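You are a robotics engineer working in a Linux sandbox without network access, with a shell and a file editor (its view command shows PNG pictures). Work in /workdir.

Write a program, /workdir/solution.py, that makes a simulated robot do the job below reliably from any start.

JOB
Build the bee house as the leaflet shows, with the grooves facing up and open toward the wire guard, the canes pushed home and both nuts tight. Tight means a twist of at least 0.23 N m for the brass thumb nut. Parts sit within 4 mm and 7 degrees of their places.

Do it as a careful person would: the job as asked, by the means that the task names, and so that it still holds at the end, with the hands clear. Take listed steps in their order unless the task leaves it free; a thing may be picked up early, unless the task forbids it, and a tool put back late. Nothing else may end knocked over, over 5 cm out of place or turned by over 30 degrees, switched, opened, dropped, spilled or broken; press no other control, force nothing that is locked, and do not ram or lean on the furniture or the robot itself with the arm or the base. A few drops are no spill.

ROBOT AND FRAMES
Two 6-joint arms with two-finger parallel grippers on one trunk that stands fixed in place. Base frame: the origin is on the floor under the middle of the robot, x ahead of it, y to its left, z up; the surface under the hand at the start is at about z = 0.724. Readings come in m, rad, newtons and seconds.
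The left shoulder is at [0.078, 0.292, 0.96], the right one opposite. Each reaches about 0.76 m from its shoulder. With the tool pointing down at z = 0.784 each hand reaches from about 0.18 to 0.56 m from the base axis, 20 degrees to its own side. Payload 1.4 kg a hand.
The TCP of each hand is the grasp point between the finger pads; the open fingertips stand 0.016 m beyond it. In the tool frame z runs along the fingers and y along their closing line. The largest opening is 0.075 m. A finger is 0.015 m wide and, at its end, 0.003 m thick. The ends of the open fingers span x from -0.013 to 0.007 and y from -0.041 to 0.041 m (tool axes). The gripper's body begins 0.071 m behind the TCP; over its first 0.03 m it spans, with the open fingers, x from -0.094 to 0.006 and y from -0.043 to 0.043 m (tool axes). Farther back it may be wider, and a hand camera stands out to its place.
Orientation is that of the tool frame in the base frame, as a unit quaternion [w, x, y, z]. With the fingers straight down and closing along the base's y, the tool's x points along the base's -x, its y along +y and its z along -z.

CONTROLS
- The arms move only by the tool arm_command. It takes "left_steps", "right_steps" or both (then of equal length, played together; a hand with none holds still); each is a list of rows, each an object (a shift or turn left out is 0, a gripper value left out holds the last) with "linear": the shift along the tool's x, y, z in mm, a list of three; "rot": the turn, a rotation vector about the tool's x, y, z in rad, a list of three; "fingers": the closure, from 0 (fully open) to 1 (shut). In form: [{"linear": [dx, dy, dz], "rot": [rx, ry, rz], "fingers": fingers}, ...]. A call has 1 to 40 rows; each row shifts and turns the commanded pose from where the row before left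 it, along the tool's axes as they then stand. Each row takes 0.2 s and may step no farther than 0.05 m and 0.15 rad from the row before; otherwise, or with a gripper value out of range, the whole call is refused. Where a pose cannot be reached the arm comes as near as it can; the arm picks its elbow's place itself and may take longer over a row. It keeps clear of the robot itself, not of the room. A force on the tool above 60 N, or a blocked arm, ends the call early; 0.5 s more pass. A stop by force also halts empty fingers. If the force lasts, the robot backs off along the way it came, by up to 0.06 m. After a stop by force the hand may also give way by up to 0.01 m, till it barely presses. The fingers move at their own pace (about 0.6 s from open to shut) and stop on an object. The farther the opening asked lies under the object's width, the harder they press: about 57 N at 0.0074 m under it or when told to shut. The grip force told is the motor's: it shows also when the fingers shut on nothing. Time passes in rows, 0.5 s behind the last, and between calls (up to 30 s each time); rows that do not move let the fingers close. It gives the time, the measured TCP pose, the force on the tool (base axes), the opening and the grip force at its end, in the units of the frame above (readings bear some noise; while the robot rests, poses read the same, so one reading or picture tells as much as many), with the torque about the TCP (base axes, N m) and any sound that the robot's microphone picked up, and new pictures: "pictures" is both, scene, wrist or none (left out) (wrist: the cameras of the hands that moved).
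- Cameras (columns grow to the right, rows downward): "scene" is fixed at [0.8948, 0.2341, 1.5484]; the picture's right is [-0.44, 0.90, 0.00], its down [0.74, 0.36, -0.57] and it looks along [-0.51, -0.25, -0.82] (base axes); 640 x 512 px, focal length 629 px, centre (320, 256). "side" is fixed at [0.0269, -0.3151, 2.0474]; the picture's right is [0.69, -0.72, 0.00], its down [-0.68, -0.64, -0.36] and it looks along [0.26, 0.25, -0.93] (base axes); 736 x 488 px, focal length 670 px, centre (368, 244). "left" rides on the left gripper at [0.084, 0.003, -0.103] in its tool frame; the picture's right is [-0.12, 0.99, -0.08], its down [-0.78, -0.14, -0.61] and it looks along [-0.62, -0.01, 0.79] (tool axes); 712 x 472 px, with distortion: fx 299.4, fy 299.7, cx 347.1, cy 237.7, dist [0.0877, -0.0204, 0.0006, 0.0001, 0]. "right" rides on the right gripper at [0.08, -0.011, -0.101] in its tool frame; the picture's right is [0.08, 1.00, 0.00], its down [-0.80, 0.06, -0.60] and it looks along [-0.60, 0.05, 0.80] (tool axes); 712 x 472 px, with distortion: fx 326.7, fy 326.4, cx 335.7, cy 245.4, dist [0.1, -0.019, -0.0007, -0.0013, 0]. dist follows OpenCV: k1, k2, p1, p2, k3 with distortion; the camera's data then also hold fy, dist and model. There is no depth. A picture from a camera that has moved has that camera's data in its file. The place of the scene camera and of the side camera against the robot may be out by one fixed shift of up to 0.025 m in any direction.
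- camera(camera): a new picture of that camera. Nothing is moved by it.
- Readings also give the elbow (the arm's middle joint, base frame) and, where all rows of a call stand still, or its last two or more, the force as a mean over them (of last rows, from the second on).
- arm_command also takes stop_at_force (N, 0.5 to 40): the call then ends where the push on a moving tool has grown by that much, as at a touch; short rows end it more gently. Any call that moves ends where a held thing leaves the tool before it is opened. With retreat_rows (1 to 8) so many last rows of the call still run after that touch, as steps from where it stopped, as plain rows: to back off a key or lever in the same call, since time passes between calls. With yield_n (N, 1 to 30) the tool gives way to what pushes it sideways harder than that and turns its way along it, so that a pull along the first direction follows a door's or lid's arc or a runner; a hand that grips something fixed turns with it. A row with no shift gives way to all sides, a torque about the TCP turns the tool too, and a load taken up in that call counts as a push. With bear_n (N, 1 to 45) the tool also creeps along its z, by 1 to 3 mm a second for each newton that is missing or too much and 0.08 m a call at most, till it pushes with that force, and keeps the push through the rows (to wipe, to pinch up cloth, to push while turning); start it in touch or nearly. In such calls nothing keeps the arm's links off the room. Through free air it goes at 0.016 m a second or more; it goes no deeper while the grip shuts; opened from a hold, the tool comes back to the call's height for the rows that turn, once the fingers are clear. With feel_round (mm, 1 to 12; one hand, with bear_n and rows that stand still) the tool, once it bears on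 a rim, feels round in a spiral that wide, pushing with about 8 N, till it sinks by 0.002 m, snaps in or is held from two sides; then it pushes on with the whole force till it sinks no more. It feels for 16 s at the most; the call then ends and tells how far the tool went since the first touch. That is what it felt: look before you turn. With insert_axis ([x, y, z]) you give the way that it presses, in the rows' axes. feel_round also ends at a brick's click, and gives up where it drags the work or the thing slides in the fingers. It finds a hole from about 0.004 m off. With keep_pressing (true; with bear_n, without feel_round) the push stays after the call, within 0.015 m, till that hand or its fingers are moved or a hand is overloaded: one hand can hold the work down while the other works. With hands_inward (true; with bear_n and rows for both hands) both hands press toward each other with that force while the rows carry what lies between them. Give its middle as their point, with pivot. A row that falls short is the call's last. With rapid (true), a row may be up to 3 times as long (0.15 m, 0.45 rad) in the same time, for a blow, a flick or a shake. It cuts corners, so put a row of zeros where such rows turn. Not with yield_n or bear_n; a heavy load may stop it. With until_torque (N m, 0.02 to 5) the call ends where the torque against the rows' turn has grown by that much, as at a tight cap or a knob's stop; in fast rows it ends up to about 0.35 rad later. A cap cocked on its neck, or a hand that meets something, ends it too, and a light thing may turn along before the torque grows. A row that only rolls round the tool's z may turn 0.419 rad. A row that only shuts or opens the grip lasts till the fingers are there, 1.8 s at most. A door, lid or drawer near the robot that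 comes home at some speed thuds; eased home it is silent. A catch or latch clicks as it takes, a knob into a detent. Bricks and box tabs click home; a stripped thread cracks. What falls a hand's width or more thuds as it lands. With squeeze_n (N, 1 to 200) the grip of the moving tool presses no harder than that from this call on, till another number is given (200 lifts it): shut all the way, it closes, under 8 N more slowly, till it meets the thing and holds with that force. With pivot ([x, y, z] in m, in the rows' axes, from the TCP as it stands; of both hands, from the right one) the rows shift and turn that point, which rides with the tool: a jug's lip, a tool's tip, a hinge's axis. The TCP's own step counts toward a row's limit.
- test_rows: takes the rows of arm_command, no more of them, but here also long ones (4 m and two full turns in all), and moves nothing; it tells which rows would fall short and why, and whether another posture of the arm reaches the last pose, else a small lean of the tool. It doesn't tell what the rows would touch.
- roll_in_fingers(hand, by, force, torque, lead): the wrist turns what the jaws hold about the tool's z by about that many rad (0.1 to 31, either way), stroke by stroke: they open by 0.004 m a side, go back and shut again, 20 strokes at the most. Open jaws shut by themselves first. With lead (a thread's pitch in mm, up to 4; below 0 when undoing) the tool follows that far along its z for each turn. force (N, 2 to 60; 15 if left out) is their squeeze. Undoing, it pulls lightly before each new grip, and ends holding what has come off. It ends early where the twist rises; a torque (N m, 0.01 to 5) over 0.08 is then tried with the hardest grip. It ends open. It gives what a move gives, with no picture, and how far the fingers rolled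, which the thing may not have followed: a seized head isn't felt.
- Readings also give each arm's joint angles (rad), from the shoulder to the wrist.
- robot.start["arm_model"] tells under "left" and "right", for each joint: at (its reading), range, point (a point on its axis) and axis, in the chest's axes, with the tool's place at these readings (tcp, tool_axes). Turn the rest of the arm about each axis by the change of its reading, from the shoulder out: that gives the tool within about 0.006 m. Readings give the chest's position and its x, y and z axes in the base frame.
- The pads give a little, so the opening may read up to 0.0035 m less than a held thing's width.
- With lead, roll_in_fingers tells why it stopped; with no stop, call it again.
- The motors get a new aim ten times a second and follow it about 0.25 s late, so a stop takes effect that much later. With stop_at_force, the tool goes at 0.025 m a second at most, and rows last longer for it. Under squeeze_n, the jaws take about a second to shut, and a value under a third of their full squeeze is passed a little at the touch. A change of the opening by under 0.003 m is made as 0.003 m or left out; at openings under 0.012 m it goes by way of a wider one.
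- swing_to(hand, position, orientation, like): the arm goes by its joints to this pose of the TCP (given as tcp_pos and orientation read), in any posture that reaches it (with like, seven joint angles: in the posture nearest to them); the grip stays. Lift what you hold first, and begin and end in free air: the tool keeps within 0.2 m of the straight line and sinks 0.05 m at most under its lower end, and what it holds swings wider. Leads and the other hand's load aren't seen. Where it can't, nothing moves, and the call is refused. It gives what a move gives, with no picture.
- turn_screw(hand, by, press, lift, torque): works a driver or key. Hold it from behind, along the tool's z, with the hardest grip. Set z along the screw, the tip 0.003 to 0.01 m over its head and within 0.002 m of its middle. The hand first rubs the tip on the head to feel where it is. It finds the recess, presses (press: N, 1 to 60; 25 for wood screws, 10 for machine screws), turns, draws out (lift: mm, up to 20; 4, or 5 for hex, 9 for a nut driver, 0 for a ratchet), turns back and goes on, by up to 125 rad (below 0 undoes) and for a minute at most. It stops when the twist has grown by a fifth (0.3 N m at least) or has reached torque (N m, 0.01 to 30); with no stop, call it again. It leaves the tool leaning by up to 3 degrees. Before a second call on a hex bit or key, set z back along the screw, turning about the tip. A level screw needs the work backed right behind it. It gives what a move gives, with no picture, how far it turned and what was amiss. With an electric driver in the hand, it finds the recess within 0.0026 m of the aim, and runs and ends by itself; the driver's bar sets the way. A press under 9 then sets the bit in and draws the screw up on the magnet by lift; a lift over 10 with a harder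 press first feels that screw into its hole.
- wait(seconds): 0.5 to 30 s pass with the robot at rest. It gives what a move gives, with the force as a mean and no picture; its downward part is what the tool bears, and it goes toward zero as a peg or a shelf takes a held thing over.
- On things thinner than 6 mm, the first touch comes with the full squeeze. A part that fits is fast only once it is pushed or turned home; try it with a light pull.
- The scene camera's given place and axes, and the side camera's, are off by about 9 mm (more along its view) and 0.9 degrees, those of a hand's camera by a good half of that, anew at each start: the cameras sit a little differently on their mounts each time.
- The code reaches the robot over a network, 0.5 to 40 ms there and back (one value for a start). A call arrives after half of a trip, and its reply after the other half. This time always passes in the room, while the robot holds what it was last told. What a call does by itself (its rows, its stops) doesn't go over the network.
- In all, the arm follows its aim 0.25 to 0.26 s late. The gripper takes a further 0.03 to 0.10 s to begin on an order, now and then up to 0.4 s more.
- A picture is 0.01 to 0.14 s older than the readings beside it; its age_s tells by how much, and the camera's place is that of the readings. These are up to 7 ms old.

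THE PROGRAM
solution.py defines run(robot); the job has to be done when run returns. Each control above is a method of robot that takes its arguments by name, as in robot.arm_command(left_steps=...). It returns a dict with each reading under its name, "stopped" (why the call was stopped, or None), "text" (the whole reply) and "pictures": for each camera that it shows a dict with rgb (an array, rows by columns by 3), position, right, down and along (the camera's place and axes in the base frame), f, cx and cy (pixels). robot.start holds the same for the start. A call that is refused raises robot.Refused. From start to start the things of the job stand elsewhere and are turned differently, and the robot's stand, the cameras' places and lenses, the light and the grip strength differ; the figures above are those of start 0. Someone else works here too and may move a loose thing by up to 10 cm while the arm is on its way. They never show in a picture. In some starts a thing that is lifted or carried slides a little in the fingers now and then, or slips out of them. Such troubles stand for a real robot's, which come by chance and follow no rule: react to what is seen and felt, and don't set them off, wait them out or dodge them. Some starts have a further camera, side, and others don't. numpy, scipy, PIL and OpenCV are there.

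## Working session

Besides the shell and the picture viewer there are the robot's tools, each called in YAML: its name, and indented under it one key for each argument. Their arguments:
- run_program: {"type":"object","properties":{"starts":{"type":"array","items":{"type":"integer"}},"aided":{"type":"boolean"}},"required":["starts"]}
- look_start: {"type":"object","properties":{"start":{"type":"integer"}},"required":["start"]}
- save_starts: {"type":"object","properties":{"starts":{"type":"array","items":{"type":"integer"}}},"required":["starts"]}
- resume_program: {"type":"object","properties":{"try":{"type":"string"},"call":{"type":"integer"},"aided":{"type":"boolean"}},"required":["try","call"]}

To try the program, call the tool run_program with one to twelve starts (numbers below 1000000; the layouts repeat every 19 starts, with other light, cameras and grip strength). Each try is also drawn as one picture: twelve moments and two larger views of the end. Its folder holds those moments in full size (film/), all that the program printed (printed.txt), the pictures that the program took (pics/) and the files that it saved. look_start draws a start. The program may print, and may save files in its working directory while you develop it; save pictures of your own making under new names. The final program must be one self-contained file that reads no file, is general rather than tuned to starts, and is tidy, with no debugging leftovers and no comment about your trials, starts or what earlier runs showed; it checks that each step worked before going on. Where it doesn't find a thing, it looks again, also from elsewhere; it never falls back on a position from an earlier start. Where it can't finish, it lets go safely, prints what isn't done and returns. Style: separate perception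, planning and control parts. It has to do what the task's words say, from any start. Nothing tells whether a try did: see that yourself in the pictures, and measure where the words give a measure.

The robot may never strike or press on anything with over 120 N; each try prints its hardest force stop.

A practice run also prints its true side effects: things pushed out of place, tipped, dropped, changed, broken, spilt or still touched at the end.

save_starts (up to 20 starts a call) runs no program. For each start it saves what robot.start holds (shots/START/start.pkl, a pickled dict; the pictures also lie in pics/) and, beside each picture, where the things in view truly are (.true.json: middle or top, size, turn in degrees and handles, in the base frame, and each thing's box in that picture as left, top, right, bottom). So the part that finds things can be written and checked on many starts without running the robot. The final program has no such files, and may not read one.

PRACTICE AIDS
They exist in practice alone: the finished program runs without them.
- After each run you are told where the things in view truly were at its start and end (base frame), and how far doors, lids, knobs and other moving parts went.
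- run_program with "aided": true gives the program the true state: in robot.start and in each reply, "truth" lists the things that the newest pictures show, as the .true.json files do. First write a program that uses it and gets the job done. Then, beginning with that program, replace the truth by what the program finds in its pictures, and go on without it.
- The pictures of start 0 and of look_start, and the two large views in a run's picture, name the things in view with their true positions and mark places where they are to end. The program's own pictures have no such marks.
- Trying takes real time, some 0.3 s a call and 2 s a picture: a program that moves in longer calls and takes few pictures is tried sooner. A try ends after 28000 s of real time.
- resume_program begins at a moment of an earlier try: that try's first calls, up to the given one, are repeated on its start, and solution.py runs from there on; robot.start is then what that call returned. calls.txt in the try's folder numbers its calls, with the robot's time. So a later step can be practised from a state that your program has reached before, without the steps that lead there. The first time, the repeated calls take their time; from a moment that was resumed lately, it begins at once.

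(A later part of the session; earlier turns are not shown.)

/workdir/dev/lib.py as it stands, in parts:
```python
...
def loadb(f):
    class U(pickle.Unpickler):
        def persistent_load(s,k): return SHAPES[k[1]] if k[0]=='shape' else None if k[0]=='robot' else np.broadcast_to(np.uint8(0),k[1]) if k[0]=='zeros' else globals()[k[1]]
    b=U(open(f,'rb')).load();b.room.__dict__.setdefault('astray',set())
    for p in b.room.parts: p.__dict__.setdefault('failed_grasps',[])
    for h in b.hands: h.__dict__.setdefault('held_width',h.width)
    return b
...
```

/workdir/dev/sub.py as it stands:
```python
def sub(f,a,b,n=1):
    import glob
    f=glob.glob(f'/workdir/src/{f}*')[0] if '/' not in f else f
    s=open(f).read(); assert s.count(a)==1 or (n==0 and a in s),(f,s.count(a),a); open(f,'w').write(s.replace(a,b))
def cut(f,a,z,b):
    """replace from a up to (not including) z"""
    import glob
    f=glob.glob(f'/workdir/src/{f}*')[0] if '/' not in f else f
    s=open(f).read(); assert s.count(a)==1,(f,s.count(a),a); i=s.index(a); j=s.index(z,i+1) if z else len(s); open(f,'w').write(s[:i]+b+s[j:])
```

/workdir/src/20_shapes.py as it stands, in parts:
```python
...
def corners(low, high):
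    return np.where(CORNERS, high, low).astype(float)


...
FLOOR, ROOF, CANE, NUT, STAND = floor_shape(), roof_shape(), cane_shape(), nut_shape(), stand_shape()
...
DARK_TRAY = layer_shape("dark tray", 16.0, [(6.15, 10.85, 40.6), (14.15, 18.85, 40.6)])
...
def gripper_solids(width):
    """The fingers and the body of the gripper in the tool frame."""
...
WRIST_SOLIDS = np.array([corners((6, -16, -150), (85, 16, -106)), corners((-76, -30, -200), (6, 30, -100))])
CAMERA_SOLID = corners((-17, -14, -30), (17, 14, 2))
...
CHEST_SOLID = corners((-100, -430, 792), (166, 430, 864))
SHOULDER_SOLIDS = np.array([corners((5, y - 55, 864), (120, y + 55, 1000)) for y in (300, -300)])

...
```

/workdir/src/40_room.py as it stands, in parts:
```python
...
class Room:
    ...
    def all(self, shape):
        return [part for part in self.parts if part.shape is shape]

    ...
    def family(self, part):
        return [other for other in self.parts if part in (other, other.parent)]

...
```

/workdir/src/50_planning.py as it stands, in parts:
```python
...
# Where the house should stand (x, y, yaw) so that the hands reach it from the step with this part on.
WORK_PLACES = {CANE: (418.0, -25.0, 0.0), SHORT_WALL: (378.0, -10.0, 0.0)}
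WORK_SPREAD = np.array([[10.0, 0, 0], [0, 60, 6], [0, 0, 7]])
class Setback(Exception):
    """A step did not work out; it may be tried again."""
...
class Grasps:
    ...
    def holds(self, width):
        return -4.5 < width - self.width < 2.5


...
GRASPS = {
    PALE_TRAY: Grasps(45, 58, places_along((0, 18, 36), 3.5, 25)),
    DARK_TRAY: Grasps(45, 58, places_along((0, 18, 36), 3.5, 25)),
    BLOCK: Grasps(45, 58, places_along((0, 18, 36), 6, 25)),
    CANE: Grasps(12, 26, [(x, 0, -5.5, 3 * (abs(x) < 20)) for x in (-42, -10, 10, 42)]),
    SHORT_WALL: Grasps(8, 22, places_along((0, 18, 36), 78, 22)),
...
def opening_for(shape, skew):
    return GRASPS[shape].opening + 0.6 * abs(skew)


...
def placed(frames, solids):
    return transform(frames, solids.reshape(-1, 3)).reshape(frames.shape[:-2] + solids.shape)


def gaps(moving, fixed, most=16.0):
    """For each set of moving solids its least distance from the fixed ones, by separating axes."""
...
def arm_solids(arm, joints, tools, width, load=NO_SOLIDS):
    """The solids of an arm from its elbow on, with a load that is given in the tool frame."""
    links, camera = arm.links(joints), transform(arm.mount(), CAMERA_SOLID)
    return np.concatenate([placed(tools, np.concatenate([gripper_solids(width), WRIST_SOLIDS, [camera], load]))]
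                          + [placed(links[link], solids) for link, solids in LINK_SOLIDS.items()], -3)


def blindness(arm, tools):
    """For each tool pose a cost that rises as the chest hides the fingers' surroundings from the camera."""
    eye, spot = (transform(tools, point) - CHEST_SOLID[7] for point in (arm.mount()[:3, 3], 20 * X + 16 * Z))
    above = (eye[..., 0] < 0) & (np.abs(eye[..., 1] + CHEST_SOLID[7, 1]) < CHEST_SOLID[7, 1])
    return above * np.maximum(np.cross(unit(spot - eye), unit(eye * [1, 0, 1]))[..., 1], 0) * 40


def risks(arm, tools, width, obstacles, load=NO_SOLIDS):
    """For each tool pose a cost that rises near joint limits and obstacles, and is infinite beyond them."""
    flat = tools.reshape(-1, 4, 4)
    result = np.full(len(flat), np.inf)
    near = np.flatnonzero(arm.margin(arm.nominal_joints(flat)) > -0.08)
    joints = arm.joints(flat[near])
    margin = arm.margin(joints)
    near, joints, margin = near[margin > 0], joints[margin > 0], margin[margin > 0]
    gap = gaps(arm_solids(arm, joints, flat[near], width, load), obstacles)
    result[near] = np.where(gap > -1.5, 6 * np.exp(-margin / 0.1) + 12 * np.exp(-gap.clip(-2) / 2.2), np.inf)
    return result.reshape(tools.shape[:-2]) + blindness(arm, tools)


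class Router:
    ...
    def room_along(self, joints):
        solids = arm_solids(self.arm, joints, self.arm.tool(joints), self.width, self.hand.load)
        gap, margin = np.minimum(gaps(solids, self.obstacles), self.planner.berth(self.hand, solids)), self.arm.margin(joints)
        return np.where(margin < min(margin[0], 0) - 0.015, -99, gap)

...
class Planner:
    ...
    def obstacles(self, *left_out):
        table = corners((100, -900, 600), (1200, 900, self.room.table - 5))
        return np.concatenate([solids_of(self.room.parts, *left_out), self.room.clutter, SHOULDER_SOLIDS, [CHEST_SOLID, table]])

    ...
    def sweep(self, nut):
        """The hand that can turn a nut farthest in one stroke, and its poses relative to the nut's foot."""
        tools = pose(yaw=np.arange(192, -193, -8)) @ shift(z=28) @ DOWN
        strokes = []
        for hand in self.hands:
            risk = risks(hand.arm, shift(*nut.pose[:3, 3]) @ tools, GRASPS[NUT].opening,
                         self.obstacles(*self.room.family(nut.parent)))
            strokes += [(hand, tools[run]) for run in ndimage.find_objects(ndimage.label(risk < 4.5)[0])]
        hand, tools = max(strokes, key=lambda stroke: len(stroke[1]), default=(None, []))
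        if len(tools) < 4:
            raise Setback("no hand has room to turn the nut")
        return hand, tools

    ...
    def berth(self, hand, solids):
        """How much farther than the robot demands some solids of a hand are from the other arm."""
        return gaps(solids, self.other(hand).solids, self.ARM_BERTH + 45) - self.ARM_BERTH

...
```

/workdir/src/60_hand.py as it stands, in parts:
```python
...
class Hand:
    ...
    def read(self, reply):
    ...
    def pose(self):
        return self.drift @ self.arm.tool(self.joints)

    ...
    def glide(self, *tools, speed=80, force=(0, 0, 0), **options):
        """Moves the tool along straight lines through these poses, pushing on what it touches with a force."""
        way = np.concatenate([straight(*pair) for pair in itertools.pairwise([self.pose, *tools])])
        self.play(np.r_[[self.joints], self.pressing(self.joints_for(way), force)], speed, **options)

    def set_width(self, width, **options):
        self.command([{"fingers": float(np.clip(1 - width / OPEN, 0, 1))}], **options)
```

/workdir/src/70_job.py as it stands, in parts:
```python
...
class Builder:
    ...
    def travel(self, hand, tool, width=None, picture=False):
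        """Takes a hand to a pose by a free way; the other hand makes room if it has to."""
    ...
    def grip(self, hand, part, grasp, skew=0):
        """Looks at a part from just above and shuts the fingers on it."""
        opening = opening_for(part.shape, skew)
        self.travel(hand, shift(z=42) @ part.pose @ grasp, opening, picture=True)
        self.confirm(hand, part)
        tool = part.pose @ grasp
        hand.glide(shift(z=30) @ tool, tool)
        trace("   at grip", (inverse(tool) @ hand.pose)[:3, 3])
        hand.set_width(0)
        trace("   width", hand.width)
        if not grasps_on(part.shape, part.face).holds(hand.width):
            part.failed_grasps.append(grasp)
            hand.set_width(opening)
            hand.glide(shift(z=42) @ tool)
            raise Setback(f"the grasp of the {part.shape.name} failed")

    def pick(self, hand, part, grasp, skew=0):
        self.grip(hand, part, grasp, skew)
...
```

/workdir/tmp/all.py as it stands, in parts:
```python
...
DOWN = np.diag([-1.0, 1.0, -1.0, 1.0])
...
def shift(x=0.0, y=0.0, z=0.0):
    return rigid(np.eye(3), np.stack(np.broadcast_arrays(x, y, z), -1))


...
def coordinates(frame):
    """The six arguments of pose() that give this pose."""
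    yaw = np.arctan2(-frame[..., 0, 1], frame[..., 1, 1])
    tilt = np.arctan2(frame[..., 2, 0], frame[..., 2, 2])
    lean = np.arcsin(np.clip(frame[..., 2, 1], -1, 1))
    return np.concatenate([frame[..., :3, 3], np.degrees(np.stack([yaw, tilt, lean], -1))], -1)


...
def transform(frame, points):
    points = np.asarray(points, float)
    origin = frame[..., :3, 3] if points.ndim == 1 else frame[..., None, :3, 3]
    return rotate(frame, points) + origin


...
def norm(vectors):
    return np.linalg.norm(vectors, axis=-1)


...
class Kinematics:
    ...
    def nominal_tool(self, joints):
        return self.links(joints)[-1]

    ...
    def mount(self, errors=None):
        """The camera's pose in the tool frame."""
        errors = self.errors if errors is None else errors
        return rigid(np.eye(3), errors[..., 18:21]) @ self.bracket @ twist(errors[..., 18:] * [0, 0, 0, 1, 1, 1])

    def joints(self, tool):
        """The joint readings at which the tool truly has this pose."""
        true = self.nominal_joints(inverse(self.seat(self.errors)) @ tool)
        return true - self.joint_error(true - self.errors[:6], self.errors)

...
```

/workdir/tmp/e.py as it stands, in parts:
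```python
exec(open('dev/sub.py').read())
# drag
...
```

```bash
cd /workdir && cat > tmp/pr3.py <<'E'
exec(open('dev/lib.py').read())
b=loadb('runs/057_start113/state55.pkl');h=b.hands[1];a=h.arm
body=np.concatenate([SHOULDER_SOLIDS,[CHEST_SOLID]])
print(a.errors.reshape(4,6));print(coordinates(a.bracket),coordinates(a.mount()))
p=[p for p in b.room.parts if p.shape.name=='dark tray' and abs(p.pose[1,3]-71)<5][0]
G=GRASPS[DARK_TRAY];k=np.argmin(norm(coordinates(G.tools@DOWN)[:,[0,3,4]]-(31.5,0,30)))
for dz in (0,40):
    T=shift(z=dz)@p.pose@G.tools[k];q=a.joints(T);N=a.nominal_tool(q)
    print(coordinates(T@DOWN),coordinates(N@DOWN))
    for F,M in ((T,a.mount()),(N,a.mount()),(N,a.bracket)):
        print(gaps(transform(F@M,CAMERA_SOLID)[None,None],body,80.),gaps(placed(F[None],WRIST_SOLIDS),body,80.))
E
./py tmp/pr3.py
```

```text
[[-0.03 -0.   -0.01  0.04 -0.04  0.08]
 [ 0.    0.    0.    0.01  0.02 -0.  ]
 [ 2.75 -1.36 -0.98 -0.   -0.01 -0.  ]
 [-5.15 -2.98  5.43  0.01 -0.    0.  ]]
[  81.53   -2.08 -102.81   90.16   -5.6   -38.89] [ 76.38  -5.06 -97.38  90.13  -5.38 -38.12]
[320.    72.96 739.8    2.99  29.96   0.15] [316.41  84.83 745.52   7.58  33.06  -1.03]
[6.89] [4.83]
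[2.2] [-3.62]
[-5.54] [-3.62]
[320.    72.96 779.8    2.99  29.96   0.15] [316.82  84.64 785.57   7.58  33.07  -1.02]
[4.54] [5.85]
[-0.56] [-2.37]
[-8.15] [-2.37]
```

```bash
cd /workdir && ./tr 057_start114 | grep -v "worth\|trim" | tail -48 | cut -c1-170; grep -h "  nut " runs/05[1-7]_start*/trace.txt | awk '{print $3,$4,$(NF-2),$(NF-1)}' | sed 's/\[//' | awk '{printf "%s %s %d %d\n",$1,$2,$3/5,$4/10}' | sort | uniq -c | awk '{print $1,$2,$3,$4*5,$5*10}' | sort -k4 -n | column -c 200
```

```text
593    turned False 4 0.02 [-2.4 1.5 1.8]
596     look l [0.02 0.10 -0.40] *flor:0.80/0 *nuut:0.76/59 roof:0.77/144 nuut:0.79/59
596   nut left 5 1.01 [-3.1 1.8 1.2] [463.6 -39.2 46.9]
598    turned False 4 -0.01 [-3.5 1.6 2.3]
601     look l [-0.00 -0.11 -0.05] *flor:0.82/0 *nuut:0.85/59 roof:0.77/146 nuut:0.79/60
601   nut left 5 0.93 [-3.4 1.3 1.1] [463.6 -39.0 46.9]
603    turned True 1 0.00 [3.8 -1.9 13.8]
604    turned True 4 -0.05 [0.60 -0.40 14.0]
607     look l [-0.00 -0.08 -0.49] *flor:0.81/0 *nuut:0.75/59 roof:0.78/146 nuut:0.79/61
607   nut left 5 1.10 [-3.0 1.5 -0.43] [463.6 -39.1 46.9]
609    turned True 1 0.05 [-0.60 0.30 12.1]
610    turned True 4 0.04 [-1.1 0.50 12.3]
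613     look l [-0.04 0.08 -0.22] *flor:0.82/0 *nuut:0.84/59 roof:0.77/146 nuut:0.79/60
613   nut left 5 0.91 [-3.1 1.3 1.5] [463.5 -39.1 46.9]
615    turned True 1 0.02 [0.90 -0.60 12.3]
616    turned True 4 0.02 [-1.0 0.50 11.7]
619     look l [-0.05 -0.03 -0.51] *flor:0.80/0 *nuut:0.77/59 roof:0.76/145 nuut:0.79/60
619   nut left 5 0.94 [-3.9 0.12 0.58] [463.5 -39.2 47.1]
621    turned True 1 -0.01 [1.6 -1.1 13.8]
622    turned True 4 -0.03 [-1.3 0.60 11.8]
625     look l [0.01 -0.10 -0.08] *flor:0.83/0 *nuut:0.83/58 roof:0.80/144 nuut:0.79/59
625   nut left 5 0.80 [-3.1 2.1 2.7] [463.3 -38.8 47.0]
627    turned True 1 0.02 [-1.3 -0.10 11.9]
628    turned True 4 0.01 [0.00 -0.10 13.0]
631     look l [-0.03 0.05 -0.12] *flor:0.80/0 *nuut:0.78/56 roof:0.74/147 nuut:0.81/60
631   nut left 5 0.67 [-4.7 1.6 0.97] [463.5 -38.8 47.1]
633    turned True 1 0.01 [-2.0 0.70 12.5]
634    turned True 4 0.02 [-1.7 -0.20 11.5]
637     look l [0.04 -0.01 0.08] *flor:0.83/0 *nuut:0.83/58 roof:0.79/146 nuut:0.79/59
637   nut left 5 0.51 [-3.2 1.3 2.0] [463.3 -38.6 47.0]
639    turned True 1 -0.05 [0.30 -1.2 12.3]
640    turned True 4 -0.01 [5.9 -2.2 14.8]
643     look l [-0.17 0.04 -0.02] *flor:0.80/0 *nuut:0.77/58 roof:0.78/146 nuut:0.78/60
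643   nut left 5 0.49 [-3.6 0.67 0.01] [463.3 -38.7 47.1]
645    turned True 1 0.03 [1.1 0.40 13.2]
646    turned True 4 0.17 [0.30 -0.50 14.9]
649     look l [0.01 0.02 -0.48] *flor:0.82/0 *nuut:0.83/59 roof:0.77/146 nuut:0.78/60
649   nut left 5 0.63 [-3.2 0.77 -0.47] [463.4 -38.8 47.2]
651    turned True 1 0.19 [0.50 -1.4 14.5]
652    turned True 2 0.36 [-0.70 -0.40 12.6]
655 SETBACK no hand has room to turn the nut
655 SETBACK no hand has room to turn the nut
655 SETBACK no hand has room to turn the nut
655 SETBACK no hand has room to turn the nut
655 SETBACK no hand has room to turn the nut
655 SETBACK no hand has room to turn the nut
655 SETBACK no hand has room to turn the nut
655 SETBACK no hand has room to turn the nutbash: column: command not found
```

```bash
cd /workdir && ./tr 057_start114 | grep  "  nut \|turned\|SETB" | head -40 | cut -c1-150; for f in runs/05[0-7]_start*/trace.txt; do echo $f $(grep -h "  nut " $f | awk '{print $3,$4}' | uniq -c | tr -s ' ' | tr '\n' ',') $(grep -h "  nut " $f | sed -n '1p;$p' | sed 's/.*\] //'); done
```

```text
67 SETBACK the dark tray has been moved
362   nut right 31 5.72 [-0.60 -0.64 0.26] [386.3 -28.8 -1.9]
364    turned False 30 0.04 [4.1 2.6 0.50]
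367   nut right 31 4.97 [-2.7 1.3 1.6] [386.8 -29.3 -2.1]
369    turned False 30 0.02 [1.2 0.80 1.4]
372   nut right 31 4.28 [-0.08 -1.1 1.5] [387.0 -29.5 -2.2]
374    turned False 30 0.00 [0.60 0.80 1.7]
377   nut right 31 3.64 [-0.86 -0.19 2.6] [386.9 -29.6 -2.1]
379    turned False 30 0.03 [1.4 1.7 3.0]
382   nut right 31 2.87 [-2.0 -0.72 2.1] [387.1 -29.9 -2.2]
384    turned False 30 0.02 [1.6 0.10 2.3]
387   nut right 31 2.23 [-1.7 -1.3 2.6] [386.9 -29.8 -2.1]
389    turned False 30 0.03 [1.4 1.3 2.7]
392   nut right 31 1.61 [-2.2 -1.3 3.5] [387.0 -29.8 -2.1]
394    turned False 30 0.05 [1.4 0.70 2.2]
397   nut right 31 0.93 [-2.2 -3.6 4.1] [387.2 -29.9 -2.3]
399    turned True 1 0.03 [-0.30 0.50 11.7]
400    turned True 4 0.03 [-1.5 0.30 12.4]
401    turned True 7 0.02 [-1.7 -0.90 13.0]
402    turned True 10 -0.01 [-1.7 0.10 12.0]
403    turned True 13 0.01 [-2.8 0.80 13.0]
404    turned True 16 0.02 [0.70 1.0 12.4]
405    turned True 19 0.03 [2.3 2.8 11.9]
406    turned True 22 0.01 [2.8 3.2 11.7]
407    turned True 25 -0.03 [2.1 2.9 13.4]
408    turned True 28 0.00 [0.70 2.4 11.6]
409    turned True 30 0.01 [2.4 2.5 13.5]
412   nut right 31 0.24 [-1.2 -2.0 3.9] [387.4 -30.1 -2.3]
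414    turned True 1 -0.01 [-0.20 2.6 13.4]
415    turned True 4 0.01 [-1.8 0.20 11.4]
416    turned True 7 0.01 [0.30 1.0 12.7]
417    turned True 10 0.05 [0.40 1.1 12.2]
418    turned True 13 0.02 [1.2 1.1 14.9]
419    turned True 16 -0.03 [0.60 2.2 13.0]
420    turned True 19 0.03 [1.6 2.8 13.2]
421    turned True 22 0.00 [2.6 2.8 12.9]
422    turned True 25 0.06 [4.0 3.4 12.9]
423    turned True 28 0.10 [3.2 3.4 12.3]
424    turned True 30 0.09 [0.60 1.9 11.4]
427   nut right 31 -0.36 [-1.8 -2.4 4.5] [387.2 -30.1 -2.3]
runs/050_start61/trace.txt 21 right 31, [379.2 -42.6 -4.1] [380.4 -44.1 -4.8]
runs/050_start62/trace.txt
runs/050_start65/trace.txt
runs/050_start67/trace.txt 20 right 31, 1 right 30, [384.9 -36.6 -5.2] [384.6 -41.0 -6.6]
runs/051_start81/trace.txt 10 right 30, 14 left 30, 1 right 30, [385.0 -3.3 -3.0] [388.3 -4.4 -5.7]
runs/051_start84/trace.txt 10 right 30, 10 left 30, 1 right 30, [371.5 -12.4 -0.65] [372.2 -11.3 -0.82]
runs/051_start87/trace.txt 21 right 30, [382.3 -107.1 -14.7] [382.7 -107.5 -14.7]
runs/051_start91/trace.txt 22 right 31, [373.5 -125.0 -9.9] [373.0 -125.1 -10.1]
runs/052_start82/trace.txt 10 right 31, 10 left 31, 1 right 31, [384.1 5.7 -0.60] [384.9 5.1 -1.4]
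runs/052_start83/trace.txt 13 right 30, 10 left 31, 1 right 30, [388.2 4.2 2.8] [389.7 3.9 2.2]
runs/052_start85/trace.txt
runs/052_start92/trace.txt
runs/053_start85/trace.txt
runs/054_start85/trace.txt
runs/055_start101/trace.txt 14 right 30, 26 left 30, 3 right 30, [385.0 20.2 6.0] [385.1 22.5 6.2]
runs/055_start104/trace.txt 21 right 31, [377.6 -123.1 -8.2] [378.5 -123.5 -8.4]
runs/055_start106/trace.txt
runs/055_start111/trace.txt 21 right 30, [376.5 -68.0 -2.2] [378.1 -68.6 -2.3]
runs/056_start107/trace.txt 10 left 31, 10 right 30, 1 left 31, [390.2 -11.2 2.3] [391.4 -12.4 1.6]
runs/056_start109/trace.txt 10 right 31, 10 left 30, 1 right 30, [382.3 -8.5 1.1] [388.5 -6.4 -3.1]
runs/056_start96/trace.txt 10 right 31, 11 left 30, 1 right 31, [389.8 -28.9 -0.41] [388.4 -30.8 -0.96]
runs/056_start97/trace.txt 10 left 30, 10 right 30, 1 left 30, [385.9 -8.9 -1.3] [387.2 -9.9 -2.2]
runs/057_start112/trace.txt 10 right 30, 10 left 31, 1 right 30, [386.1 -24.1 0.48] [386.1 -25.5 -0.15]
runs/057_start113/trace.txt
runs/057_start114/trace.txt 10 right 31, 4 left 14, 11 left 12, 24 left 5, [386.3 -28.8 -1.9] [463.4 -38.8 47.2]
runs/057_start117/trace.txt 10 left 31, 10 right 30, 1 left 31, [385.0 -13.6 -4.7] [385.4 -14.3 -6.8]
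runs/057_start125/trace.txt 21 right 30, [375.9 -104.6 -7.1] [375.1 -105.5 -8.1]
runs/057_start129/trace.txt 21 right 31, [377.4 -116.3 -5.5] [377.3 -118.2 -6.0]
```

```bash
cd /workdir && ./tr 057_start114 | grep -v worth | awk '$1>=432 && $1<=475' | cut -c1-150; cat > tmp/pr4.py <<'E'
exec(open('dev/lib.py').read())
fs=sorted(glob.glob('runs/057_start114/state*.pkl'),key=lambda f:int(f.split('state')[1][:-4]));print(fs[-6:])
b=loadb([f for f in fs if 425<int(f.split('state')[1][:-4])][0]);P=b.planner
nut=b.room.all(NUT)[1];print(nut.pose[:3,3])
tools = pose(yaw=np.arange(192, -193, -8)) @ shift(z=28) @ DOWN
for h in b.hands:
    T=shift(*nut.pose[:3,3])@tools
    print(h.side,h.arm.errors[:6]);print(risks(h.arm,T,40,P.obstacles(*b.room.family(nut.parent))));print(h.arm.joints(T)[:,2])
E
./py tmp/pr4.py
```

```text
432    turned True 6 0.35 [-1.1 -0.70 13.8]
433    turned True 7 0.35 [-0.30 0.10 13.6]
434    turned True 8 0.45 [3.5 1.9 15.5]
438     trim r [0.86 -7.0 2.0] [-0.07 -0.11 -0.38]
439     trim l [0.11 -2.6 -2.8] [0.01 0.25 0.23]
439     look l [-0.32 -0.35 0.51] *flor:0.87/0 roof:0.85/190 nuut:0.82/59 nuut:0.82/45
440     look l [-0.72 -0.51 0.41] *flor:0.85/0 *nuut:0.82/65 roof:0.82/189 nuut:0.82/48
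440   nut left 14 5.26 [-1.4 -3.1 -0.68] [389.5 -27.8 -2.2]
442    turned False 13 -0.02 [-0.50 -0.30 2.7]
445     look l [0.19 0.51 0.02] *flor:0.86/0 *nuut:0.79/65 roof:0.85/182 nuut:0.82/45
445   nut left 14 4.87 [0.52 1.1 0.70] [389.1 -28.6 -2.4]
447    turned False 13 0.02 [1.0 -0.70 5.8]
450     look l [0.03 0.27 -0.22] *flor:0.85/0 *nuut:0.79/65 roof:0.84/185 nuut:0.82/46
450   nut left 14 4.59 [-0.99 -0.38 0.24] [389.1 -28.7 -2.4]
452    turned False 13 0.02 [-2.0 1.4 2.5]
455     look l [-1.2 0.43 -0.07] *flor:0.86/0 *nuut:0.82/65 roof:0.83/187 nuut:0.81/46
455   nut left 14 4.04 [-3.5 0.83 1.7] [391.1 -29.0 -4.0]
457    turned False 13 -0.01 [1.1 0.30 4.7]
460 SETBACK the left hand was held up
461     trim l [-1.00 3.7 0.72] [-0.95 -0.37 -0.17]
461     look l [0.48 1.5 -0.59] *flor:0.41/0 roof:0.53/190 nuut:0.02/60 nuut:0.00/0
462     look l [-1.0 0.57 -0.02] *flor:0.85/0 roof:0.84/195 nuut:0.83/60 nuut:0.29/3
463     look l [-0.23 0.46 0.25] *flor:0.85/0 *nuut:0.83/65 roof:0.83/187 nuut:0.82/28
463   nut left 12 4.11 [-2.2 2.9 -2.0] [403.4 -36.1 -11.6]
465    turned False 11 0.03 [2.7 -0.20 2.8]
468     look l [-1.1 0.70 -0.12] *flor:0.85/0 *nuut:0.81/60 roof:0.83/189 nuut:0.81/26
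468   nut left 12 3.89 [-6.0 4.2 -0.55] [405.2 -37.1 -12.9]
470    turned False 11 0.02 [-0.90 0.50 4.5]
473     look l [-0.79 0.54 -0.16] *flor:0.84/0 *nuut:0.78/64 roof:0.82/188 nuut:0.81/29
473   nut left 12 3.65 [-3.2 2.5 0.70] [406.3 -37.8 -13.3]
475    turned False 11 0.01 [2.1 -0.60 5.4]
['runs/057_start114/state337.pkl', 'runs/057_start114/state359.pkl', 'runs/057_start114/state437.pkl', 'runs/057_start114/state460.pkl', 'runs/057_start114/state523.pkl', 'runs/057_start114/state655.pkl']
[413.16   3.81 847.14]
left [ 0.    0.   -0.    0.04 -0.03  0.03]
[ inf  inf  inf  inf  inf  inf  inf  inf  inf  inf  inf  inf  inf  inf 2.68 0.64 0.18 0.23 0.3  0.39 0.53 0.71 0.97 1.32 1.78 2.39 3.12 3.9  4.56 4.84 4.6  3.96 3.18 2.44 1.83 1.35 0.99 0.73 0.54
 0.4  0.3  0.23 0.29 1.17 4.92  inf  inf  inf  inf]
[1.29 1.32 1.35 1.38 1.4  1.41 1.42 1.42 1.41 1.4  1.38 1.36 1.33 1.29 1.25 1.21 1.16 1.11 1.06 1.   0.94 0.88 0.82 0.75 0.69 0.63 0.58 0.54 0.51 0.49 0.5  0.53 0.58 0.63 0.69 0.75 0.81 0.87 0.94
 0.99 1.05 1.11 1.16 1.21 1.25 1.29 1.32 1.35 1.38]
right [-0.01  0.    0.    0.07  0.01  0.04]
[ inf  inf  inf  inf 4.45 1.06 0.26 0.29 0.38 0.51 0.7  0.97 1.35 1.91 2.72 3.88 5.51  inf  inf  inf  inf  inf 5.   3.51 2.47 1.74 1.23 0.88 0.64 0.47 0.35 0.27 0.21 0.71 3.01  inf  inf  inf  inf
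  inf  inf  inf  inf  inf  inf  inf  inf  inf  inf]
[1.35 1.32 1.29 1.25 1.21 1.17 1.12 1.06 1.01 0.95 0.88 0.82 0.75 0.68 0.61 0.54 0.47 0.4  0.34 0.32 0.36 0.42 0.49 0.56 0.63 0.7  0.77 0.84 0.9  0.96 1.02 1.08 1.13 1.18 1.23 1.27 1.3  1.33 1.35
 1.37 1.38 1.39 1.39 1.38 1.37 1.35 1.32 1.29 1.25]
```

```bash
cd /workdir && cat > tmp/ed.py <<'E'
exec(open('dev/sub.py').read())
sub('20','''SHOULDER_SOLIDS = np.array([corners((5, y - 55, 864), (120, y + 55, 1000)) for y in (300, -300)])''',
 '''BODY_SOLIDS = np.array([CHEST_SOLID] + [corners((5, y - 55, 864), (120, y + 55, 1000)) for y in (300, -300)])''')
sub('50','''self.room.clutter, SHOULDER_SOLIDS, [CHEST_SOLID, table]])''','''self.room.clutter, BODY_SOLIDS, [table]])''')
sub('50','''def blindness(''','''def body_gaps(arm, joints, width):
    """How much nearer to its body the robot would let the hand come; it goes by its readings."""
    solids = np.concatenate([gripper_solids(width), WRIST_SOLIDS, [transform(arm.bracket, CAMERA_SOLID)]])
    return gaps(placed(arm.nominal_tool(joints), solids), BODY_SOLIDS) + 2


def blindness(''')
sub('50','''    gap = gaps(arm_solids(arm, joints, flat[near], width, load), obstacles)
''','''    gap = np.minimum(gaps(arm_solids(arm, joints, flat[near], width, load), obstacles), body_gaps(arm, joints, width))
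''')
sub('50','''        gap, margin = np.minimum(gaps(solids, self.obstacles), self.planner.berth(self.hand, solids)), self.arm.margin(joints)
''','''        gap = np.min([gaps(solids, self.obstacles), self.planner.berth(self.hand, solids), body_gaps(self.arm, joints, self.width)], 0)
        margin = self.arm.margin(joints)
''')
sub('50','SHORT_WALL: (378.0, -10.0, 0.0)','SHORT_WALL: (370.0, -10.0, 0.0)')
sub('50','''            risk = risks(hand.arm, shift(*nut.pose[:3, 3]) @ tools, GRASPS[NUT].opening,
                         self.obstacles(*self.room.family(nut.parent)))
            strokes += [(hand, tools[run]) for run in ndimage.find_objects(ndimage.label(risk < 4.5)[0])]
''','''            grips = shift(*nut.pose[:3, 3]) @ tools
            risk = risks(hand.arm, grips, GRASPS[NUT].opening, self.obstacles(*self.room.family(nut.parent)))
            elbow_bent = hand.arm.joints(grips)[:, 2] > 0.6
            strokes += [(hand, tools[run]) for run in ndimage.find_objects(ndimage.label(elbow_bent & (risk < 4.5))[0])]
''')
sub('70','''        opening = opening_for(part.shape, skew)
        self.travel(''','''        opening = opening_for(part.shape, skew)
        part.failed_grasps.append(grasp)
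        self.travel(''')
sub('70','''            part.failed_grasps.append(grasp)
            hand.set_width(opening)
            hand.glide(shift(z=42) @ tool)
            raise Setback(f"the grasp of the {part.shape.name} failed")
''','''            hand.set_width(opening)
            hand.glide(shift(z=42) @ tool)
            raise Setback(f"the grasp of the {part.shape.name} failed")
        part.failed_grasps.pop()
''')
sub('70','"""Looks at a part from just above and shuts the fingers on it."""','"""Looks at a part from just above and shuts the fingers on it; a grasp counts as failed until it holds."""')
E
python3 tmp/ed.py; grep -n "SHOULDER_SOLIDS\|failed_grasps" src/*.py dev/lib.py dev/rec.py; nproc; ./mk full; (./dry $(seq 0 18) > tmp/dry_out.txt 2>&1 &) 
```

```text
src/20_shapes.py:260:        self.direction_proof, self.failed_grasps = 0.0, []
src/50_planning.py:313:        return result + 8 * sum(norm(transform(tools - failed, (-20, 0, -30))) < 15 for failed in part.failed_grasps)
src/70_job.py:119:        part.pose, part.direction_proof, part.failed_grasps = found.pose, found.direction_proof, []
src/70_job.py:139:        part.failed_grasps.append(grasp)
src/70_job.py:151:        part.failed_grasps.pop()
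dev/lib.py:113:    for p in b.room.parts: p.__dict__.setdefault('failed_grasps',[])
dev/rec.py:62:            for p in b.room.parts: p.__dict__.setdefault('failed_grasps',[])
2
2444 solution.py
```

run_program:
  starts: [132,133,151,152]

```text
start 132: the program ran to its end; ended at 1260 s after 466 calls; force stops 0; side effects: none; picture: runs/059_start132/film.png
truly, at the start (base frame, m): bee house floor middle [0.534, -0.028, 0.78], turned -78.0 degrees; pale nest tray middle [0.316, -0.095, 0.725], turned -98.0 degrees; pale nest tray middle [0.364, -0.227, 0.725], turned 1.0 degrees; pale nest tray middle [0.343, 0.372, 0.725], turned -12.0 degrees; dark nest tray middle [0.308, 0.247, 0.725], turned -88.0 degrees; dark nest tray middle [0.327, -0.335, 0.725], turned -70.0 degrees; dark nest tray middle [0.292, 0.071, 0.725], turned -86.0 degrees; cane block middle [0.362, 0.0, 0.729], turned -94.0 degrees; cane block middle [0.342, -0.45, 0.729], turned -19.0 degrees; bamboo cane middle [0.485, 0.399, 0.729], turned -86.0 degrees; bamboo cane middle [0.487, 0.369, 0.729], turned -86.0 degrees; bamboo cane middle [0.489, 0.336, 0.729], turned -86.0 degrees; bamboo cane middle [0.501, 0.285, 0.729], turned -86.0 degrees; short wall middle [0.516, -0.149, 0.768], turned 4.0 degrees; long wall middle [0.518, -0.177, 0.768], turned 4.0 degrees; short wall middle [0.52, -0.205, 0.768], turned 4.0 degrees
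truly, at the end (base frame, m): bee house floor middle [0.38, -0.021, 0.78], turned -93.0 degrees; pale nest tray middle [0.386, 0.013, 0.783], turned -94.0 degrees; pale nest tray middle [0.385, 0.013, 0.767], turned -93.0 degrees; dark nest tray middle [0.381, -0.056, 0.783], turned -92.0 degrees; dark nest tray middle [0.381, -0.055, 0.751], turned -93.0 degrees; dark nest tray middle [0.381, -0.057, 0.767], turned -93.0 degrees; cane block middle [0.381, -0.056, 0.803], turned -92.0 degrees; cane block middle [0.385, 0.012, 0.803], turned -94.0 degrees; bamboo cane middle [0.375, -0.044, 0.802], turned -91.0 degrees; bamboo cane middle [0.38, 0.025, 0.802], turned -94.0 degrees; bamboo cane middle [0.379, 0.001, 0.802], turned -94.0 degrees; bamboo cane middle [0.375, -0.069, 0.802], turned -92.0 degrees; short wall middle [0.383, -0.022, 0.774], turned -3.0 degrees; long wall middle [0.441, -0.025, 0.774], turned 87.0 degrees; short wall middle [0.387, 0.047, 0.774], turned -3.0 degrees; wire guard middle [0.319, -0.018, 0.774], turned 87.0 degrees
The bee house is built and both nuts are tight.
real 2590 in calls 2396 calls 467

start 133: the program ran to its end; ended at 1515 s after 562 calls; force stops 0; side effects: none; picture: runs/059_start133/film.png
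truly, at the start (base frame, m): bee house floor middle [0.5, -0.059, 0.787], turned -98.0 degrees; pale nest tray middle [0.316, 0.156, 0.732], turned 76.0 degrees; pale nest tray middle [0.326, -0.199, 0.732], turned -89.0 degrees; pale nest tray middle [0.289, -0.282, 0.732], turned 76.0 degrees; dark nest tray middle [0.363, 0.223, 0.732], turned 82.0 degrees; dark nest tray middle [0.292, -0.373, 0.732], turned -112.0 degrees; dark nest tray middle [0.315, -0.006, 0.732], turned 48.0 degrees; cane block middle [0.321, -0.112, 0.736], turned 90.0 degrees; cane block middle [0.325, 0.085, 0.736], turned -110.0 degrees; bamboo cane middle [0.534, 0.351, 0.736], turned -93.0 degrees; bamboo cane middle [0.532, 0.321, 0.736], turned -93.0 degrees; bamboo cane middle [0.53, 0.287, 0.736], turned -93.0 degrees; bamboo cane middle [0.528, 0.255, 0.736], turned -93.0 degrees; short wall middle [0.496, -0.197, 0.775], turned -3.0 degrees; long wall middle [0.491, -0.281, 0.775], turned -3.0 degrees; short wall middle [0.493, -0.253, 0.775], turned -3.0 degrees
truly, at the end (base frame, m): bee house floor middle [0.39, -0.028, 0.787], turned -90.0 degrees; pale nest tray middle [0.394, 0.006, 0.774], turned -90.0 degrees; pale nest tray middle [0.394, 0.006, 0.758], turned -91.0 degrees; pale nest tray middle [0.393, 0.006, 0.79], turned -92.0 degrees; dark nest tray middle [0.393, -0.063, 0.774], turned -90.0 degrees; dark nest tray middle [0.393, -0.063, 0.79], turned -89.0 degrees; dark nest tray middle [0.394, -0.062, 0.758], turned -90.0 degrees; cane block middle [0.393, 0.006, 0.81], turned -91.0 degrees; cane block middle [0.393, -0.063, 0.81], turned -91.0 degrees; bamboo cane middle [0.388, -0.051, 0.81], turned -91.0 degrees; bamboo cane middle [0.387, -0.006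, 0.809], turned -92.0 degrees; bamboo cane middle [0.388, 0.018, 0.809], turned -91.0 degrees; bamboo cane middle [0.273, -0.074, 0.744], turned -86.0 degrees; short wall middle [0.393, 0.041, 0.781], turned 0.0 degrees; long wall middle [0.451, -0.028, 0.781], turned 90.0 degrees; short wall middle [0.393, -0.028, 0.781], turned 0.0 degrees
The bee house is built and both nuts are tight.
real 3285 in calls 3034 calls 563

start 151: the program ran to its end; ended at 1288 s after 480 calls; force stops 0; side effects: none; picture: runs/059_start151/film.png
truly, at the start (base frame, m): bee house floor middle [0.534, -0.028, 0.78], turned -78.0 degrees; pale nest tray middle [0.316, -0.095, 0.725], turned -98.0 degrees; pale nest tray middle [0.364, -0.227, 0.725], turned 1.0 degrees; pale nest tray middle [0.343, 0.372, 0.725], turned -12.0 degrees; dark nest tray middle [0.308, 0.247, 0.725], turned -88.0 degrees; dark nest tray middle [0.327, -0.335, 0.725], turned -70.0 degrees; dark nest tray middle [0.292, 0.071, 0.725], turned -86.0 degrees; cane block middle [0.362, 0.0, 0.729], turned -94.0 degrees; cane block middle [0.342, -0.45, 0.729], turned -19.0 degrees; bamboo cane middle [0.485, 0.399, 0.729], turned -86.0 degrees; bamboo cane middle [0.487, 0.369, 0.729], turned -86.0 degrees; bamboo cane middle [0.489, 0.336, 0.729], turned -86.0 degrees; bamboo cane middle [0.501, 0.285, 0.729], turned -86.0 degrees; short wall middle [0.516, -0.149, 0.768], turned 4.0 degrees; long wall middle [0.518, -0.177, 0.768], turned 4.0 degrees; short wall middle [0.52, -0.205, 0.768], turned 4.0 degrees
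truly, at the end (base frame, m): bee house floor middle [0.381, -0.018, 0.78], turned -93.0 degrees; pale nest tray middle [0.387, 0.016, 0.783], turned -94.0 degrees; pale nest tray middle [0.386, 0.016, 0.751], turned -94.0 degrees; pale nest tray middle [0.386, 0.016, 0.767], turned -94.0 degrees; dark nest tray middle [0.383, -0.052, 0.767], turned -94.0 degrees; dark nest tray middle [0.382, -0.052, 0.751], turned -93.0 degrees; dark nest tray middle [0.382, -0.053, 0.783], turned -92.0 degrees; cane block middle [0.382, -0.053, 0.803], turned -92.0 degrees; cane block middle [0.387, 0.016, 0.803], turned -92.0 degrees; bamboo cane middle [0.38, 0.004, 0.802], turned -93.0 degrees; short wall middle [0.388, 0.051, 0.774], turned -3.0 degrees; long wall middle [0.442, -0.022, 0.774], turned 87.0 degrees; short wall middle [0.384, -0.018, 0.774], turned -3.0 degrees; wire guard middle [0.32, -0.015, 0.774], turned 87.0 degrees; short wall middle [0.38, -0.087, 0.774], turned -3.0 degrees; red roof middle [0.379, -0.018, 0.832], turned -93.0 degrees
The bee house is built and both nuts are tight.
real 2758 in calls 2537 calls 481

start 152: the program ran to its end; ended at 1412 s after 525 calls; force stops 0; side effects: none; picture: runs/059_start152/film.png
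truly, at the start (base frame, m): bee house floor middle [0.5, -0.059, 0.787], turned -98.0 degrees; pale nest tray middle [0.316, 0.156, 0.732], turned 76.0 degrees; pale nest tray middle [0.327, -0.199, 0.732], turned -89.0 degrees; pale nest tray middle [0.289, -0.282, 0.732], turned 76.0 degrees; dark nest tray middle [0.363, 0.223, 0.732], turned 82.0 degrees; dark nest tray middle [0.293, -0.372, 0.732], turned -112.0 degrees; dark nest tray middle [0.315, -0.006, 0.732], turned 48.0 degrees; cane block middle [0.321, -0.112, 0.736], turned 90.0 degrees; cane block middle [0.325, 0.085, 0.736], turned -110.0 degrees; bamboo cane middle [0.534, 0.351, 0.736], turned -93.0 degrees; bamboo cane middle [0.532, 0.321, 0.736], turned -93.0 degrees; bamboo cane middle [0.53, 0.288, 0.736], turned -93.0 degrees; bamboo cane middle [0.528, 0.256, 0.736], turned -93.0 degrees; short wall middle [0.496, -0.196, 0.775], turned -3.0 degrees; long wall middle [0.491, -0.28, 0.775], turned -3.0 degrees; short wall middle [0.493, -0.252, 0.775], turned -3.0 degrees
truly, at the end (base frame, m): bee house floor middle [0.399, 0.008, 0.787], turned -109.0 degrees; pale nest tray middle [0.414, 0.04, 0.774], turned -109.0 degrees; pale nest tray middle [0.414, 0.039, 0.758], turned -109.0 degrees; pale nest tray middle [0.413, 0.04, 0.79], turned -108.0 degrees; dark nest tray middle [0.392, -0.026, 0.774], turned -109.0 degrees; dark nest tray middle [0.391, -0.026, 0.79], turned -108.0 degrees; dark nest tray middle [0.391, -0.026, 0.758], turned -109.0 degrees; cane block middle [0.413, 0.04, 0.81], turned -108.0 degrees; cane block middle [0.391, -0.026, 0.81], turned -109.0 degrees; bamboo cane middle [0.389, -0.012, 0.809], turned -109.0 degrees; bamboo cane middle [0.403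, 0.03, 0.809], turned -109.0 degrees; bamboo cane middle [0.411, 0.053, 0.81], turned -108.0 degrees; bamboo cane middle [0.381, -0.035, 0.809], turned -109.0 degrees; short wall middle [0.425, 0.072, 0.781], turned -18.0 degrees; long wall middle [0.458, -0.011, 0.781], turned 71.0 degrees; short wall middle [0.403, 0.007, 0.781], turned -18.0 degrees
The bee house is built and both nuts are tight.
real 3051 in calls 2785 calls 526
```

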